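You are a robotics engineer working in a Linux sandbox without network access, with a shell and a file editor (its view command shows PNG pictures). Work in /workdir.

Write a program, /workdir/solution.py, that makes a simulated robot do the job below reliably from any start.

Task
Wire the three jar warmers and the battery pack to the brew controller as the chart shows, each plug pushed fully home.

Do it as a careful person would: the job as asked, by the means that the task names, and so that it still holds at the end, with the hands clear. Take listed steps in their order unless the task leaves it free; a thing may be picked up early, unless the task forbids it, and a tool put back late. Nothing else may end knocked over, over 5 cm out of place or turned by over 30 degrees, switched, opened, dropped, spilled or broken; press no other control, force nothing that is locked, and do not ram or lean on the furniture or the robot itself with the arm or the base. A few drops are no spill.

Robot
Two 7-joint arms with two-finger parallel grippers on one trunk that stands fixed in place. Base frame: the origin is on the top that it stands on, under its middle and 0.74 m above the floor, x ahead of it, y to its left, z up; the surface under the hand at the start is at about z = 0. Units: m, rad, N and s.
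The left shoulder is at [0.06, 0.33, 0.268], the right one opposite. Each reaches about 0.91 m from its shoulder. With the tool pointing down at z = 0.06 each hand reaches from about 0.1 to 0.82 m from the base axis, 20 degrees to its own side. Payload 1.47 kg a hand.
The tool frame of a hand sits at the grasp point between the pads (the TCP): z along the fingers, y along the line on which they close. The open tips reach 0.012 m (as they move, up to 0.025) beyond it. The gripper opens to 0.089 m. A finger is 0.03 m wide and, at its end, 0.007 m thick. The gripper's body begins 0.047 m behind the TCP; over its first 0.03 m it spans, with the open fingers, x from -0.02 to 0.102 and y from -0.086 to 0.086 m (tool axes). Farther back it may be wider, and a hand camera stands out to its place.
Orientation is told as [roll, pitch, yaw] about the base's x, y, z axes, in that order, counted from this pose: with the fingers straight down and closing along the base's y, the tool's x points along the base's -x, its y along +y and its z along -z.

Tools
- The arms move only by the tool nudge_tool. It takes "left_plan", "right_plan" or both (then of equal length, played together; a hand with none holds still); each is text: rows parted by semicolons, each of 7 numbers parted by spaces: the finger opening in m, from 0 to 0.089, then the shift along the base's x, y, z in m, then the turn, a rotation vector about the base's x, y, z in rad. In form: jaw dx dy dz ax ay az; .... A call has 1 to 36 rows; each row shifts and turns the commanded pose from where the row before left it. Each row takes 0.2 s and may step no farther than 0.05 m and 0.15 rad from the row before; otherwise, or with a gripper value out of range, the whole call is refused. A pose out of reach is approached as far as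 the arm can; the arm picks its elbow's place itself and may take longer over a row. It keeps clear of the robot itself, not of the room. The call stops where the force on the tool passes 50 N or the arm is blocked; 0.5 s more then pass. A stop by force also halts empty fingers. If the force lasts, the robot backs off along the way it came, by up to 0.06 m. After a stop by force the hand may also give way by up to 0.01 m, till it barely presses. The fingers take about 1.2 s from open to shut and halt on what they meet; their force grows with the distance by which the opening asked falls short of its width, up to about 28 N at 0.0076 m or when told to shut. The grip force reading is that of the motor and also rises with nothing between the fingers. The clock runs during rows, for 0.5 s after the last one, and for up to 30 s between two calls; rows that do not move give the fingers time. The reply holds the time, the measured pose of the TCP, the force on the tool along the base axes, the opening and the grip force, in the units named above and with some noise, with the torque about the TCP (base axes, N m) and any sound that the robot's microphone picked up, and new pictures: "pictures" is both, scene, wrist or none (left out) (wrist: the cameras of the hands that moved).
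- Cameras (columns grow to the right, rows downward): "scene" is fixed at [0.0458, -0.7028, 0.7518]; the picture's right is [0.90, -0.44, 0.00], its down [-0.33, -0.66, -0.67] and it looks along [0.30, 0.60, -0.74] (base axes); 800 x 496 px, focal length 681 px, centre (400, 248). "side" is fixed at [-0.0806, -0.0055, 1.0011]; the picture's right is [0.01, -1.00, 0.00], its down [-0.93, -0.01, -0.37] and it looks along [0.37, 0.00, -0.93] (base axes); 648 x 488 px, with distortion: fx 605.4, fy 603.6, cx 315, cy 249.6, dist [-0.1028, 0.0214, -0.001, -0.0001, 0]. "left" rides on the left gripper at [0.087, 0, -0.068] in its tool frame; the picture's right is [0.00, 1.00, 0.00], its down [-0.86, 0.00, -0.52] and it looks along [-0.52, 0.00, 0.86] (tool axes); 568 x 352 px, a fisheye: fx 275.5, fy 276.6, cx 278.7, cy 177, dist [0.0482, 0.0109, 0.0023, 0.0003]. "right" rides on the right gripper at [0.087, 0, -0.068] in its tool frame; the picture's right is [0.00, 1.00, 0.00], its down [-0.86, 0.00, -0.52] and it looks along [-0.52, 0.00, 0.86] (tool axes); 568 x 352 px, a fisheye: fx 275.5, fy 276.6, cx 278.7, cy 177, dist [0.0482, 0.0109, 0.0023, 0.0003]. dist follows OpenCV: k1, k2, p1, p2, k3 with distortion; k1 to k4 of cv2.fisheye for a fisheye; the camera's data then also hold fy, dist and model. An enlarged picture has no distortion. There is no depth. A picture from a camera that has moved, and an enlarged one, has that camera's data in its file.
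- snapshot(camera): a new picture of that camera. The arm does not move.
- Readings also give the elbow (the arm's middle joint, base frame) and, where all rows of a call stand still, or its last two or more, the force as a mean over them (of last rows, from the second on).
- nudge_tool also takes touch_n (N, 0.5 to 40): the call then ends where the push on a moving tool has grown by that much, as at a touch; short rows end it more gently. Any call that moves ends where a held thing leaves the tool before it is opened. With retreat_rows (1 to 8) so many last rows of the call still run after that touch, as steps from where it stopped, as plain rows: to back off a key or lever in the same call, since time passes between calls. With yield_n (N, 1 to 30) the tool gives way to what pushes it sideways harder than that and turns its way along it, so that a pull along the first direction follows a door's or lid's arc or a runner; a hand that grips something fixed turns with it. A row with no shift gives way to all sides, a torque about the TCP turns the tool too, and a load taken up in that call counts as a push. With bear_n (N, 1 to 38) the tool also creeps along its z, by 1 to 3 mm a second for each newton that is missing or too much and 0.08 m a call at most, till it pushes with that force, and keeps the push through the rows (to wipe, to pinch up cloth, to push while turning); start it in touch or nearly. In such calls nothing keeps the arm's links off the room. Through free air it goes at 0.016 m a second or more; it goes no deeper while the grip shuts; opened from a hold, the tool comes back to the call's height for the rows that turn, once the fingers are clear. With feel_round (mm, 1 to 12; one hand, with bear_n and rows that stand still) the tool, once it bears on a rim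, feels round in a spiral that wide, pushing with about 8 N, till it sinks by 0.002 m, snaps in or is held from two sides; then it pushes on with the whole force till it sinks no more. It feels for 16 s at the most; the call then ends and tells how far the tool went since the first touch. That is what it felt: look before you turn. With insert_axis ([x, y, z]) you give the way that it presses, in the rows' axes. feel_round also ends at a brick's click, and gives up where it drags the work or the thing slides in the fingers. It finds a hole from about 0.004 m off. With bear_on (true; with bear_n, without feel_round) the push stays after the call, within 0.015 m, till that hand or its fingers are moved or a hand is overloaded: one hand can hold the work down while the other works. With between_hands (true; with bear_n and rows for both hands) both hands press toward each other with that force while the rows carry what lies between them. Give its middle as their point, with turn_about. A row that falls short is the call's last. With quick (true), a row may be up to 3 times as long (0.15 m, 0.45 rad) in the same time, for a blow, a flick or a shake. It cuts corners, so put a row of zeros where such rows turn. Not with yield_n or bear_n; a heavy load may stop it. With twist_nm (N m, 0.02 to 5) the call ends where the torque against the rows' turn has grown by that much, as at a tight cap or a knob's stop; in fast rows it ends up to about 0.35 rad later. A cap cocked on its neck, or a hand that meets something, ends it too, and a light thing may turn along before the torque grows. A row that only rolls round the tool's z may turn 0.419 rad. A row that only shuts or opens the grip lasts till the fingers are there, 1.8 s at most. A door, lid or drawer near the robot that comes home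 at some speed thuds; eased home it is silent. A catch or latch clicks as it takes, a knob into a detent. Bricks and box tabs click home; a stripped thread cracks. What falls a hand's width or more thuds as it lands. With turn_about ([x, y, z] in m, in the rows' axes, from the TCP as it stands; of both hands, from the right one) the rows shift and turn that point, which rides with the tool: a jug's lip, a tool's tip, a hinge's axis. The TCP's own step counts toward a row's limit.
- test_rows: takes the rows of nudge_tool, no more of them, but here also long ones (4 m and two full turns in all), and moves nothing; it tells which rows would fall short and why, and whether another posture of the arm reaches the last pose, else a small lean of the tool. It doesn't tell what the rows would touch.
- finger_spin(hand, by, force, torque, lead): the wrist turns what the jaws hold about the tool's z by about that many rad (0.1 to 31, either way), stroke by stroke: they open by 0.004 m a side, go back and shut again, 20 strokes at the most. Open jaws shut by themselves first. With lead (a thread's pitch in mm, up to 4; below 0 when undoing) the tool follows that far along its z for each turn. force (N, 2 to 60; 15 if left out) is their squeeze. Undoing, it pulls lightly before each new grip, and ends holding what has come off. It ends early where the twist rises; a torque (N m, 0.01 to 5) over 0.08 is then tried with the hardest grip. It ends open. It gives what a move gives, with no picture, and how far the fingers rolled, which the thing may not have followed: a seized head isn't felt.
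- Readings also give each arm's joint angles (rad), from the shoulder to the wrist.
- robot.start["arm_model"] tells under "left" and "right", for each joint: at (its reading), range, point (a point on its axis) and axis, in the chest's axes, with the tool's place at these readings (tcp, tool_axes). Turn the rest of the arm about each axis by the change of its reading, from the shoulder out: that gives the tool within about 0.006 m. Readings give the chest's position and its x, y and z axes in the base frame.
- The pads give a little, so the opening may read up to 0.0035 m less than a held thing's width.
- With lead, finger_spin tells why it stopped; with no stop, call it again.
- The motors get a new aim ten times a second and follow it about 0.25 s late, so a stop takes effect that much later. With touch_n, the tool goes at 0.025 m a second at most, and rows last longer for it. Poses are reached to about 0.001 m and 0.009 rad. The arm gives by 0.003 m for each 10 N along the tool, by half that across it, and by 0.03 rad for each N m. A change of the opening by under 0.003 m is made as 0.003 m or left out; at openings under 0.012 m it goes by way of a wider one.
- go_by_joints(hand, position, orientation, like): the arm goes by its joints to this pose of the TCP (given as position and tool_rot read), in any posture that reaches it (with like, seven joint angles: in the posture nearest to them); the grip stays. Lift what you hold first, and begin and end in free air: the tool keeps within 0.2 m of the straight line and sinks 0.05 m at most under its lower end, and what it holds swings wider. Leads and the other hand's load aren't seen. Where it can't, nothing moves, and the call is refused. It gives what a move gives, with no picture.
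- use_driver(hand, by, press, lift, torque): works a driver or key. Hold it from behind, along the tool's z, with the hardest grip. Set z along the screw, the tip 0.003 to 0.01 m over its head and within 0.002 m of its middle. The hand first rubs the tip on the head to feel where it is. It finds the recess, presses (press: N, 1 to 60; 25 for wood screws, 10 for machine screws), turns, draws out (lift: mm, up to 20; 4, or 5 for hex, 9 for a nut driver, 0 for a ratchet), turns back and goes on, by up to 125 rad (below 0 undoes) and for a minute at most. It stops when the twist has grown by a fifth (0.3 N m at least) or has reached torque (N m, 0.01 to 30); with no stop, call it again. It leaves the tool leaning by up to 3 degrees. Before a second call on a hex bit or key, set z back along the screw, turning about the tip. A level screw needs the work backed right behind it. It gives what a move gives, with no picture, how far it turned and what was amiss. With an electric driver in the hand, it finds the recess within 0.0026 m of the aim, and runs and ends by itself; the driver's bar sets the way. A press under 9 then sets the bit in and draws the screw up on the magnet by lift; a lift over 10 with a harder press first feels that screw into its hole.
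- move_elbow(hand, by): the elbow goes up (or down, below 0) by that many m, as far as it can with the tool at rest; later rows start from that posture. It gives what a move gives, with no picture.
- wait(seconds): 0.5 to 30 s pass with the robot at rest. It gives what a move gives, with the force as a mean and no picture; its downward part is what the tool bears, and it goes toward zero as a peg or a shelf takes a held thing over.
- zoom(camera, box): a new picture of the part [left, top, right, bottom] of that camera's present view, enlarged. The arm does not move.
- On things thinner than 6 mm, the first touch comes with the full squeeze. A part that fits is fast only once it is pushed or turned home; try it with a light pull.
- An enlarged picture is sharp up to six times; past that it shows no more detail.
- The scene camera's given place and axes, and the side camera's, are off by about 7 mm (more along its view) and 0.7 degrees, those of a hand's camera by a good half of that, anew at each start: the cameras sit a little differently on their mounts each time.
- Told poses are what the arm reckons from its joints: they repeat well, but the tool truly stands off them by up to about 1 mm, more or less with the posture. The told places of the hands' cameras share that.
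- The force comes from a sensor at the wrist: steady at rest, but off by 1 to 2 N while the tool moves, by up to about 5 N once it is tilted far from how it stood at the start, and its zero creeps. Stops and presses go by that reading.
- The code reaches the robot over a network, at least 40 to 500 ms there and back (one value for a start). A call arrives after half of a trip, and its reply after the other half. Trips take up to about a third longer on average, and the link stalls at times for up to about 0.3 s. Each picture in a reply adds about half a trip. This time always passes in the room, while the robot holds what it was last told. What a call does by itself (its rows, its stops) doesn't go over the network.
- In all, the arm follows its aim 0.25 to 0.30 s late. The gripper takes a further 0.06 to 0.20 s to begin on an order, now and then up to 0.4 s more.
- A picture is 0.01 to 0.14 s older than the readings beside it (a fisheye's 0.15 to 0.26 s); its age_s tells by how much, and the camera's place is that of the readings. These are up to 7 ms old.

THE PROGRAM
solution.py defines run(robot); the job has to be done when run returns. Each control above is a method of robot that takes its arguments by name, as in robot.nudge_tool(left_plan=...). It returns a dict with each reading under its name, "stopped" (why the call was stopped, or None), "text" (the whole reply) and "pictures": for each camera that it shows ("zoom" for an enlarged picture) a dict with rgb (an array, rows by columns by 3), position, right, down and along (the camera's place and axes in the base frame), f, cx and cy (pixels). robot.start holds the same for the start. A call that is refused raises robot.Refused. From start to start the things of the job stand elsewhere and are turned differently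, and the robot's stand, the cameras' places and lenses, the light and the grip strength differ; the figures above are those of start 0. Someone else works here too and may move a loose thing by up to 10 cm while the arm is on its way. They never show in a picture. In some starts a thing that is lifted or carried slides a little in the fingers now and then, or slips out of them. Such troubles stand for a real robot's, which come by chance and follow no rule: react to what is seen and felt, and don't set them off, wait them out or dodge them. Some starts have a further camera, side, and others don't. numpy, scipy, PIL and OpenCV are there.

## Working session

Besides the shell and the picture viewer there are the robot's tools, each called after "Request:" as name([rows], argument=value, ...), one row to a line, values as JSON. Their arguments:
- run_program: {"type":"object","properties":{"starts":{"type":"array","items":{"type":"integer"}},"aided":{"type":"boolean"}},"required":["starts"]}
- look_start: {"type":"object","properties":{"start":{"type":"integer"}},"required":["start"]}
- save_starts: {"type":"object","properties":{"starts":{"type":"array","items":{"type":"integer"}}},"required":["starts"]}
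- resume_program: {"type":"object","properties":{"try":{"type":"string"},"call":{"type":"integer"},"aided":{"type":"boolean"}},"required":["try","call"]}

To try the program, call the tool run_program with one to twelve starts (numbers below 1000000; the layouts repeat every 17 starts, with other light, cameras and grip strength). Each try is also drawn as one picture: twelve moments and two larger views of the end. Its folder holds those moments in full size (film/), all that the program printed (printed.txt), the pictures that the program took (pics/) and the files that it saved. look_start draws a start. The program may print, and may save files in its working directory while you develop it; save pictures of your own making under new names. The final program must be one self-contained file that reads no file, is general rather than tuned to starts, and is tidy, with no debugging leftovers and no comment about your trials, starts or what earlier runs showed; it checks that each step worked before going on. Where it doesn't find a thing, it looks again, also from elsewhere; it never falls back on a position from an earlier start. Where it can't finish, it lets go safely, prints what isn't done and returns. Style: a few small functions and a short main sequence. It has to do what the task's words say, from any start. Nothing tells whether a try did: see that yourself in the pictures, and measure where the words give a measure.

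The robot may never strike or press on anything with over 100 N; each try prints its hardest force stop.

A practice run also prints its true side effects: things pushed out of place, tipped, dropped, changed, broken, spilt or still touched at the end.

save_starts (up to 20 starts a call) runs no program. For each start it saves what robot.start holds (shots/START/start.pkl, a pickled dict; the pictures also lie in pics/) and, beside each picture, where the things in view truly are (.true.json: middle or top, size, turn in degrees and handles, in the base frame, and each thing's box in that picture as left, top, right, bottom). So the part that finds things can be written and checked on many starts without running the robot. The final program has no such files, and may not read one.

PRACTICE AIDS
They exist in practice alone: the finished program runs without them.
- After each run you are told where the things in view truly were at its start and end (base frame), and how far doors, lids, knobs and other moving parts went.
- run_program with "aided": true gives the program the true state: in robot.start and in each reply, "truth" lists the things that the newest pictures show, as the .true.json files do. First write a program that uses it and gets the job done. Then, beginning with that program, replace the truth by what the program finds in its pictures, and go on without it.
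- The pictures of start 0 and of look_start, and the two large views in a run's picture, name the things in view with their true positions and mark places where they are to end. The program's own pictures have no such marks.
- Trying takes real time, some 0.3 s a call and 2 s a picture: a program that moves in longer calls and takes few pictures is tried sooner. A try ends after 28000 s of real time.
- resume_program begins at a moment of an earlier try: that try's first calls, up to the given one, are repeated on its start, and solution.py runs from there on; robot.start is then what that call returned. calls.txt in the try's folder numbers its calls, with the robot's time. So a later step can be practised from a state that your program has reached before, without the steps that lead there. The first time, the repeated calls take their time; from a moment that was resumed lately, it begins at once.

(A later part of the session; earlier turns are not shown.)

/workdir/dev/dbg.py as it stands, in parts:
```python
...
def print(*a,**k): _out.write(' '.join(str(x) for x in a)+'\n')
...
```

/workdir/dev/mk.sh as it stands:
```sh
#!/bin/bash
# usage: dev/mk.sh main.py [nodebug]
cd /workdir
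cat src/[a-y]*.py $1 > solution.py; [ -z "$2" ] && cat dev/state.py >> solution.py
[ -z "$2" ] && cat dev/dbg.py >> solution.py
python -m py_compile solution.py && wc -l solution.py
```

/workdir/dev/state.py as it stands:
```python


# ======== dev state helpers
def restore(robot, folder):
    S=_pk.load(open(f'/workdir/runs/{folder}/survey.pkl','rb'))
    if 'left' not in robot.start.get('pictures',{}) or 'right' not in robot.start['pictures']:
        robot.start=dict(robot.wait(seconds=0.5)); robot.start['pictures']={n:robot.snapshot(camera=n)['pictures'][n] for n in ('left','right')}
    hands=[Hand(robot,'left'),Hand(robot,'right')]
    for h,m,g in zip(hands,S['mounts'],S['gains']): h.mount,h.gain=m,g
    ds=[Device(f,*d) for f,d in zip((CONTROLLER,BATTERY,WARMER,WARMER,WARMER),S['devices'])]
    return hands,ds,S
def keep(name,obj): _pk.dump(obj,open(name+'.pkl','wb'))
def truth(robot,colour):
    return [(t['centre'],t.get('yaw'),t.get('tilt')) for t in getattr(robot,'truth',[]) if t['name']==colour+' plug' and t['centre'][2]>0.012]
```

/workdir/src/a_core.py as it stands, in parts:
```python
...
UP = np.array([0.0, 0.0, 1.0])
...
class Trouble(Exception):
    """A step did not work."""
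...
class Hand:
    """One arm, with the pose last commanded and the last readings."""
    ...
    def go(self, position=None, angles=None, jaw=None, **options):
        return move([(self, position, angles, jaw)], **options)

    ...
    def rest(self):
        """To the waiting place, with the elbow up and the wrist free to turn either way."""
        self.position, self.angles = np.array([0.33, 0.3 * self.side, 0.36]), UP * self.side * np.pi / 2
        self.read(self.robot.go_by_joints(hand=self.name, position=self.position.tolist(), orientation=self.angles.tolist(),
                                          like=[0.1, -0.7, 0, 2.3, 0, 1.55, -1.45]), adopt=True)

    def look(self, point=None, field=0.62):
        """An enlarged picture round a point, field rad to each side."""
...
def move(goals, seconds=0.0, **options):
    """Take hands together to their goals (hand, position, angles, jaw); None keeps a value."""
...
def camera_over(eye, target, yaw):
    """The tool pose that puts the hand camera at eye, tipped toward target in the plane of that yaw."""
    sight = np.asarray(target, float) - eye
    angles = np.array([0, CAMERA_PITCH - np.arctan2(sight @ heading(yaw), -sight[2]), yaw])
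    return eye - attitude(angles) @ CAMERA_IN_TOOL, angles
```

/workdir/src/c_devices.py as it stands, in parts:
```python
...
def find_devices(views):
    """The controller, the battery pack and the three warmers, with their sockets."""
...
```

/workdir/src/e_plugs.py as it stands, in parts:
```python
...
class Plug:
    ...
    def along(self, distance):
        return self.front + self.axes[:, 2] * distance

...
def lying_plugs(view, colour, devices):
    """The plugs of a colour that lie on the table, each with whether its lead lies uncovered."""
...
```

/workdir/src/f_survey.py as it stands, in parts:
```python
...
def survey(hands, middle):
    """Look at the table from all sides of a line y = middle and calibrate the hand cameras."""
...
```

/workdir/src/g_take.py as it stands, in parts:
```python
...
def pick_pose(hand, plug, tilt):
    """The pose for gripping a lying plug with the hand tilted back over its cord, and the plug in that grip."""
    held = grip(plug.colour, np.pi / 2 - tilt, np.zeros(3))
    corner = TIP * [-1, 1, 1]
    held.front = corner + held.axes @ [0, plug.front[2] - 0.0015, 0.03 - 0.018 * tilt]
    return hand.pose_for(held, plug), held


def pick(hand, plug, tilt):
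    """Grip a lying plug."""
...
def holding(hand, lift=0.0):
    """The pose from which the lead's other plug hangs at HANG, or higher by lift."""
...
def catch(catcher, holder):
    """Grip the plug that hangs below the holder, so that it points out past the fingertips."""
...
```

View /workdir/dev/v/m.jpg

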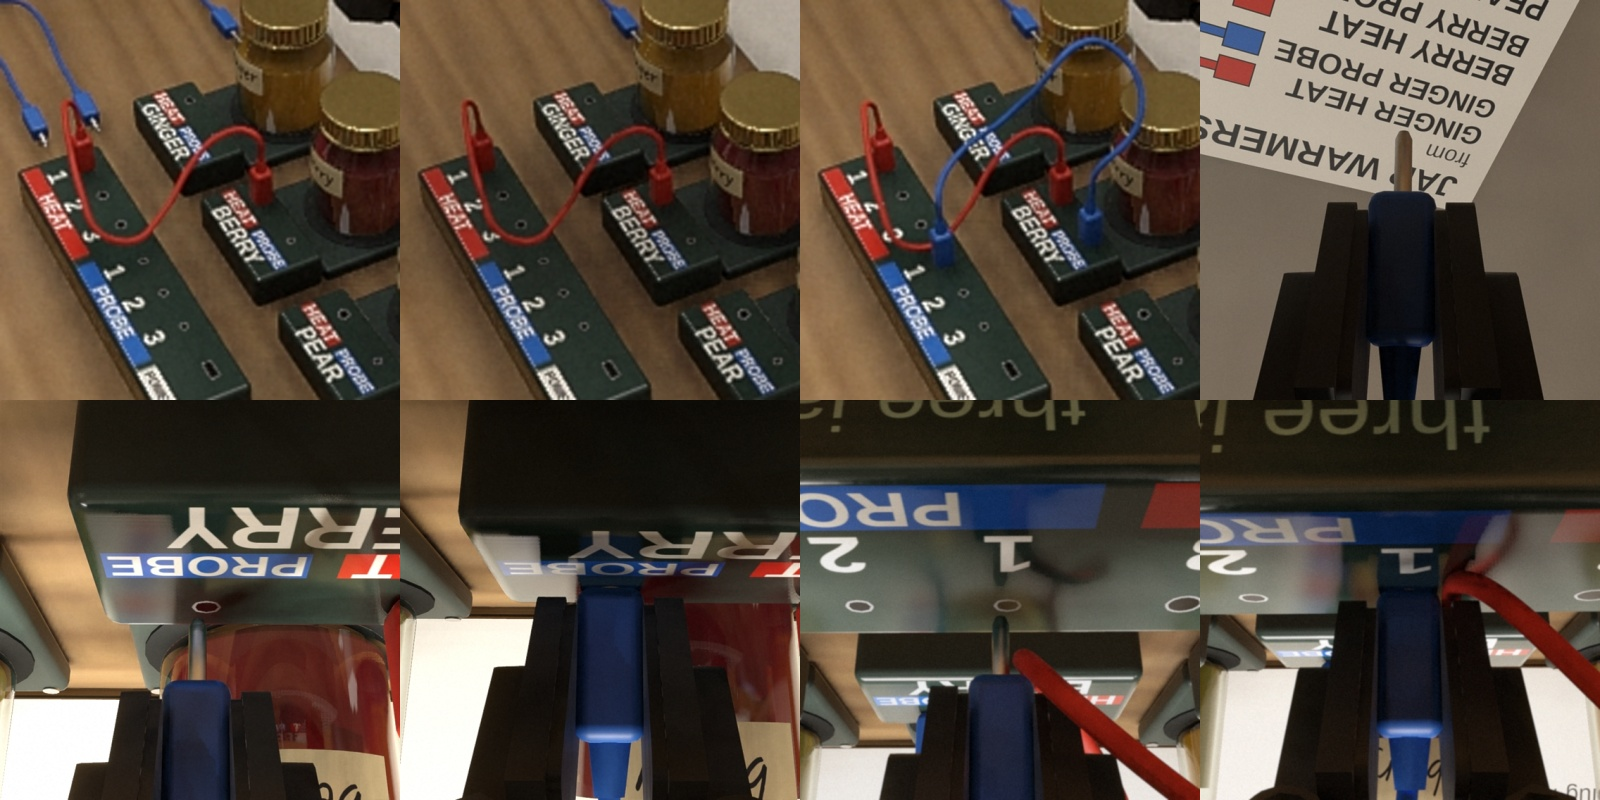

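```bash
cd /workdir; cat > dev/e10.py <<'EOF'
def run(robot):
    hands=[Hand(robot,'left'),Hand(robot,'right')]
    move([(h,np.append(h.position[:2],0.37),None,None) for h in hands])
    for h in hands[::-1]: h.rest()
    views=survey(hands,-0.07)
    ds=find_devices(views)
    for h in hands: h.rest()
    keep('survey',dict(mounts=[h.mount for h in hands],gains=[h.gain for h in hands],devices=[(d.origin,d.facing,d.sockets) for d in ds]))
    C,P=hands; colour='white'
    eye=np.array([ds[1].origin[0]+0.1,ds[1].origin[1]-0.05,0.4])
    P.go(*camera_over(eye,eye*[1,1,0],P.side*np.pi/2),0.089)
    L=lying_plugs(P.look(),colour,ds); print([(p.front,u) for p,u in L])
    plug=max(L,key=lambda pu:pu[0].front[0])[0]
    tilt=0.26
    (pos,ang),held=pick_pose(P,plug,tilt)
    P.go(*camera_over(plug.along(-0.03)*[1,1,0]+UP*0.26,plug.along(-0.03),ang[2]))
    L=lying_plugs(P.look(),colour,ds); print([(p.front,u) for p,u in L])
    plug=min(L,key=lambda pu:np.linalg.norm(pu[0].front-plug.front))[0]
    pick(P,plug,tilt)
    P.go(P.position*[1,1,0]+UP*0.56,seconds=5)
    P.go(*holding(P,0.07),seconds=4.2)
    global hanging_plug
    def hanging_plug(*a): raise Trouble('stop')
    try: catch(C,P)
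    except Trouble: pass
EOF
dev/mk.sh dev/e10.py
```

```text
833 solution.py
```

Request:
run_program(starts=[0,23,31,32,34,35], aided=true)

```text
start 0: the program ran to its end; ended at 105 s after 43 calls; force stops 0; side effects: white lead6 b is still touched; picture: runs/016_start0/film.png
truly, at the start (base frame, m): red lead middle [0.148, 0.146, 0.003]; red plug middle [0.13, 0.048, 0.007], turned -178.0 degrees; red plug middle [0.17, 0.049, 0.007], turned -178.0 degrees; red lead middle [0.401, -0.366, 0.003]; red plug middle [0.381, -0.269, 0.007], turned -180.0 degrees; red plug middle [0.421, -0.269, 0.007], turned -180.0 degrees; red lead middle [0.386, 0.287, 0.003]; red plug middle [0.369, 0.189, 0.007], turned -178.0 degrees; red plug middle [0.409, 0.191, 0.007], turned -178.0 degrees; blue lead middle [0.473, -0.366, 0.003]; blue plug middle [0.453, -0.266, 0.007], turned -180.0 degrees; blue plug middle [0.493, -0.266, 0.007], turned -180.0 degrees; blue lead middle [0.287, 0.239, 0.003]; blue plug middle [0.262, 0.141, 0.007], turned 177.0 degrees; blue plug middle [0.302, 0.139, 0.007], turned 177.0 degrees; blue lead middle [0.457, 0.285, 0.003]
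truly, at the end (base frame, m): red lead middle [0.148, 0.146, 0.003]; red plug middle [0.13, 0.048, 0.007], turned -178.0 degrees; red plug middle [0.17, 0.049, 0.007], turned -178.0 degrees; red lead middle [0.401, -0.366, 0.003]; red plug middle [0.381, -0.269, 0.007], turned -180.0 degrees; red plug middle [0.421, -0.269, 0.007], turned -180.0 degrees; red lead middle [0.386, 0.287, 0.003]; red plug middle [0.369, 0.189, 0.007], turned -178.0 degrees; red plug middle [0.409, 0.191, 0.007], turned -178.0 degrees; blue lead middle [0.473, -0.366, 0.003]; blue plug middle [0.453, -0.266, 0.007], turned -180.0 degrees; blue plug middle [0.493, -0.266, 0.007], turned -180.0 degrees; blue lead middle [0.287, 0.239, 0.003]; blue plug middle [0.262, 0.141, 0.007], turned 177.0 degrees; blue plug middle [0.302, 0.139, 0.007], turned 177.0 degrees; blue lead middle [0.457, 0.285, 0.003]

start 23: the program ran to its end; ended at 89 s after 43 calls; force stops 0; side effects: white lead6 b is still touched; picture: runs/016_start23/film.png
truly, at the start (base frame, m): red lead middle [0.201, 0.271, 0.003]; red plug middle [0.177, 0.174, 0.007], turned 178.0 degrees; red plug middle [0.217, 0.173, 0.007], turned 178.0 degrees; red lead middle [0.4, -0.316, 0.003]; red plug middle [0.381, -0.219, 0.007], turned -180.0 degrees; red plug middle [0.421, -0.219, 0.007], turned 180.0 degrees; red lead middle [0.389, 0.316, 0.003]; red plug middle [0.368, 0.219, 0.007], turned -180.0 degrees; red plug middle [0.408, 0.219, 0.007], turned 180.0 degrees; blue lead middle [0.479, -0.344, 0.003]; blue plug middle [0.478, -0.242, 0.007], turned 169.0 degrees; blue plug middle [0.518, -0.249, 0.007], turned 169.0 degrees; blue lead middle [0.291, 0.343, 0.003]; blue plug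 middle [0.281, 0.242, 0.007], turned -175.0 degrees; blue plug middle [0.321, 0.246, 0.007], turned -175.0 degrees; blue lead middle [0.459, 0.316, 0.003]
truly, at the end (base frame, m): red lead middle [0.201, 0.271, 0.003]; red plug middle [0.177, 0.174, 0.007], turned 178.0 degrees; red plug middle [0.217, 0.173, 0.007], turned 178.0 degrees; red lead middle [0.4, -0.316, 0.003]; red plug middle [0.376, -0.219, 0.007], turned -177.0 degrees; red plug middle [0.421, -0.219, 0.007], turned 180.0 degrees; red lead middle [0.389, 0.316, 0.003]; red plug middle [0.368, 0.219, 0.007], turned -180.0 degrees; red plug middle [0.408, 0.219, 0.007], turned 180.0 degrees; blue lead middle [0.479, -0.344, 0.003]; blue plug middle [0.478, -0.242, 0.007], turned 169.0 degrees; blue plug middle [0.518, -0.249, 0.007], turned 169.0 degrees; blue lead middle [0.291, 0.343, 0.003]; blue plug middle [0.281, 0.242, 0.007], turned -175.0 degrees; blue plug middle [0.321, 0.246, 0.007], turned -175.0 degrees; blue lead middle [0.459, 0.316, 0.003]

start 31: the program ran to its end; ended at 97 s after 43 calls; force stops 0; side effects: white lead6 b is still touched; picture: runs/016_start31/film.png
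truly, at the start (base frame, m): red lead middle [0.054, 0.172, 0.003]; red plug middle [0.093, 0.081, 0.007], turned -145.0 degrees; red plug middle [0.126, 0.104, 0.007], turned -145.0 degrees; red lead middle [0.351, -0.466, 0.003]; red plug middle [0.331, -0.369, 0.007], turned -180.0 degrees; red plug middle [0.371, -0.369, 0.007], turned -180.0 degrees; red lead middle [0.345, 0.159, 0.003]; red plug middle [0.32, 0.063, 0.007], turned 177.0 degrees; red plug middle [0.359, 0.061, 0.007], turned 177.0 degrees; blue lead middle [0.479, -0.484, 0.003]; blue plug middle [0.437, -0.391, 0.007], turned -167.0 degrees; blue plug middle [0.476, -0.382, 0.007], turned -167.0 degrees; blue lead middle [0.225, 0.182, 0.003]; blue plug middle [0.242, 0.082, 0.007], turned -159.0 degrees; blue plug middle [0.28, 0.096, 0.007], turned -159.0 degrees; blue lead middle [0.398, 0.226, 0.003]
truly, at the end (base frame, m): red lead middle [0.054, 0.172, 0.003]; red plug middle [0.093, 0.081, 0.007], turned -145.0 degrees; red plug middle [0.126, 0.104, 0.007], turned -145.0 degrees; red lead middle [0.35, -0.466, 0.003]; red plug middle [0.33, -0.369, 0.007], turned -180.0 degrees; red plug middle [0.371, -0.369, 0.007], turned -180.0 degrees; red lead middle [0.345, 0.159, 0.003]; red plug middle [0.32, 0.063, 0.007], turned 177.0 degrees; red plug middle [0.359, 0.061, 0.007], turned 177.0 degrees; blue lead middle [0.479, -0.484, 0.003]; blue plug middle [0.437, -0.391, 0.007], turned -167.0 degrees; blue plug middle [0.476, -0.382, 0.007], turned -167.0 degrees; blue lead middle [0.225, 0.182, 0.003]; blue plug middle [0.242, 0.082, 0.007], turned -159.0 degrees; blue plug middle [0.28, 0.096, 0.007], turned -159.0 degrees; blue lead middle [0.398, 0.226, 0.003]

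start 32: the program ran to its end; ended at 86 s after 43 calls; force stops 0; side effects: white lead6 b is still touched; picture: runs/016_start32/film.png
truly, at the start (base frame, m): red lead middle [0.219, 0.25, 0.003]; red plug middle [0.194, 0.154, 0.007], turned 177.0 degrees; red plug middle [0.234, 0.152, 0.007], turned 177.0 degrees; red lead middle [0.45, -0.366, 0.003]; red plug middle [0.432, -0.269, 0.007], turned 180.0 degrees; red plug middle [0.472, -0.269, 0.007], turned 179.0 degrees; red lead middle [0.439, 0.266, 0.003]; red plug middle [0.418, 0.169, 0.007], turned -180.0 degrees; red plug middle [0.458, 0.169, 0.007], turned 180.0 degrees; blue lead middle [0.545, -0.432, 0.003]; blue plug middle [0.498, -0.341, 0.007], turned -164.0 degrees; blue plug middle [0.537, -0.33, 0.007], turned -164.0 degrees; blue lead middle [0.33, 0.288, 0.003]; blue plug middle [0.338, 0.187, 0.007], turned -164.0 degrees; blue plug middle [0.376, 0.198, 0.007], turned -164.0 degrees; blue lead middle [0.509, 0.266, 0.003]
truly, at the end (base frame, m): red lead middle [0.219, 0.25, 0.003]; red plug middle [0.194, 0.154, 0.007], turned 177.0 degrees; red plug middle [0.234, 0.152, 0.007], turned 177.0 degrees; red lead middle [0.45, -0.366, 0.003]; red plug middle [0.432, -0.269, 0.007], turned 179.0 degrees; red plug middle [0.472, -0.269, 0.007], turned 179.0 degrees; red lead middle [0.439, 0.266, 0.003]; red plug middle [0.418, 0.169, 0.007], turned -180.0 degrees; red plug middle [0.458, 0.169, 0.007], turned 180.0 degrees; blue lead middle [0.545, -0.432, 0.003]; blue plug middle [0.498, -0.341, 0.007], turned -164.0 degrees; blue plug middle [0.537, -0.33, 0.007], turned -164.0 degrees; blue lead middle [0.33, 0.288, 0.003]; blue plug middle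 [0.338, 0.187, 0.007], turned -164.0 degrees; blue plug middle [0.376, 0.198, 0.007], turned -164.0 degrees; blue lead middle [0.509, 0.266, 0.003]

start 34: the program ran to its end; ended at 86 s after 43 calls; force stops 0; side effects: white lead6 b is still touched; picture: runs/016_start34/film.png
truly, at the start (base frame, m): red lead middle [0.148, 0.146, 0.003]; red plug middle [0.13, 0.048, 0.007], turned -178.0 degrees; red plug middle [0.17, 0.049, 0.007], turned -178.0 degrees; red lead middle [0.4, -0.366, 0.003]; red plug middle [0.381, -0.269, 0.007], turned -180.0 degrees; red plug middle [0.421, -0.269, 0.007], turned 180.0 degrees; red lead middle [0.386, 0.287, 0.003]; red plug middle [0.369, 0.189, 0.007], turned -178.0 degrees; red plug middle [0.409, 0.191, 0.007], turned -178.0 degrees; blue lead middle [0.473, -0.367, 0.003]; blue plug middle [0.453, -0.267, 0.007], turned -180.0 degrees; blue plug middle [0.493, -0.267, 0.007], turned 180.0 degrees; blue lead middle [0.287, 0.239, 0.003]; blue plug middle [0.262, 0.141, 0.007], turned 177.0 degrees; blue plug middle [0.302, 0.139, 0.007], turned 177.0 degrees; blue lead middle [0.457, 0.285, 0.003]
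truly, at the end (base frame, m): red lead middle [0.148, 0.146, 0.003]; red plug middle [0.13, 0.048, 0.007], turned -178.0 degrees; red plug middle [0.17, 0.049, 0.007], turned -178.0 degrees; red lead middle [0.4, -0.366, 0.003]; red plug middle [0.381, -0.269, 0.007], turned -180.0 degrees; red plug middle [0.421, -0.269, 0.007], turned 180.0 degrees; red lead middle [0.386, 0.287, 0.003]; red plug middle [0.369, 0.189, 0.007], turned -178.0 degrees; red plug middle [0.409, 0.191, 0.007], turned -178.0 degrees; blue lead middle [0.473, -0.367, 0.003]; blue plug middle [0.453, -0.267, 0.007], turned -180.0 degrees; blue plug middle [0.493, -0.267, 0.007], turned 180.0 degrees; blue lead middle [0.287, 0.239, 0.003]; blue plug middle [0.262, 0.141, 0.007], turned 177.0 degrees; blue plug middle [0.302, 0.139, 0.007], turned 177.0 degrees; blue lead middle [0.457, 0.285, 0.003]

start 35: the program crashed; ended at 51 s after 30 calls; force stops 0; side effects: red lead1 a is still touched; picture: runs/016_start35/film.png
truly, at the start (base frame, m): red lead middle [0.239, 0.213, 0.003]; red plug middle [0.183, 0.136, 0.007], turned 162.0 degrees; red plug middle [0.218, 0.113, 0.007], turned 156.0 degrees; red lead middle [0.42, -0.379, 0.004]; red plug middle [0.428, -0.278, 0.007], turned 165.0 degrees; red plug middle [0.468, -0.293, 0.007], turned 166.0 degrees; red lead middle [0.439, 0.266, 0.003]; red plug middle [0.418, 0.169, 0.007], turned -180.0 degrees; red plug middle [0.458, 0.169, 0.007], turned 180.0 degrees; blue lead middle [0.536, -0.393, 0.003]; blue plug middle [0.511, -0.297, 0.007], turned 179.0 degrees; blue plug middle [0.552, -0.29, 0.007], turned -179.0 degrees; blue lead middle [0.275, 0.259, 0.004]; blue plug middle [0.259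, 0.158, 0.007], turned -177.0 degrees; blue plug middle [0.3, 0.161, 0.007], turned -178.0 degrees; blue lead middle [0.502, 0.328, 0.003]
truly, at the end (base frame, m): red lead middle [0.239, 0.213, 0.003]; red plug middle [0.183, 0.136, 0.007], turned 162.0 degrees; red plug middle [0.218, 0.113, 0.007], turned 156.0 degrees; red lead middle [0.421, -0.379, 0.004]; red plug middle [0.428, -0.278, 0.006], turned 166.0 degrees; red plug middle [0.468, -0.293, 0.007], turned 166.0 degrees; red lead middle [0.439, 0.266, 0.003]; red plug middle [0.418, 0.169, 0.007], turned -180.0 degrees; red plug middle [0.458, 0.169, 0.007], turned 180.0 degrees; blue lead middle [0.536, -0.393, 0.003]; blue plug middle [0.511, -0.297, 0.007], turned 179.0 degrees; blue plug middle [0.552, -0.29, 0.007], turned -179.0 degrees; blue lead middle [0.275, 0.259, 0.004]; blue plug middle [0.259, 0.158, 0.007], turned -177.0 degrees; blue plug middle [0.3, 0.161, 0.007], turned -178.0 degrees; blue lead middle [0.502, 0.328, 0.003]
Traceback (most recent call last):
  File "solution.py", line 831, in run
    try: return _run(_Log(robot))
                ~~~~^^^^^^^^^^^^^
  File "solution.py", line 779, in run
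    pick(P,plug,tilt)
    ~~~~^^^^^^^^^^^^^
  File "solution.py", line 664, in pick
    raise Trouble("the fingers met something on the way down")
<run_path>.Trouble: the fingers met something on the way down
```

```bash
cd /workdir && ls && ls dev src runs && wc -l src/*.py
```

```text
__pycache__
dev
pics
runs
shots
solution.py
src
start0
dev:
dbg.py
e1.py
e10.py
e2.py
e3.py
e4.py
e5.py
e6.py
e7.py
e8.py
e9.py
k1.py
kin.py
lg.py
lib0.py
mk.sh
mont.py
mounts7.pkl
off.py
state.py
t1.py
t2.py
t3.py
t4.py
tools.py
two.py
v

runs:
002_start0
003_start0
004_start0
005_start0
006_start0
007_start18
007_start19
007_start20
007_start21
007_start22
007_start23
007_start24
007_start25
007_start26
007_start27
007_start28
007_start29
008_start23
009_start0
009_start23
009_start26
009_start30
009_start31
009_start32
009_start33
010_start0
011_start0
012_start0
013_start0
014_start0
015_start0
016_start0
016_start23
016_start31
016_start32
016_start34
016_start35

src:
a_core.py
b_calib.py
c_devices.py
d_chart.py
e_plugs.py
f_survey.py
g_take.py
  192 src/a_core.py
  111 src/b_calib.py
  112 src/c_devices.py
   64 src/d_chart.py
  110 src/e_plugs.py
   35 src/f_survey.py
  136 src/g_take.py
  760 total
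```

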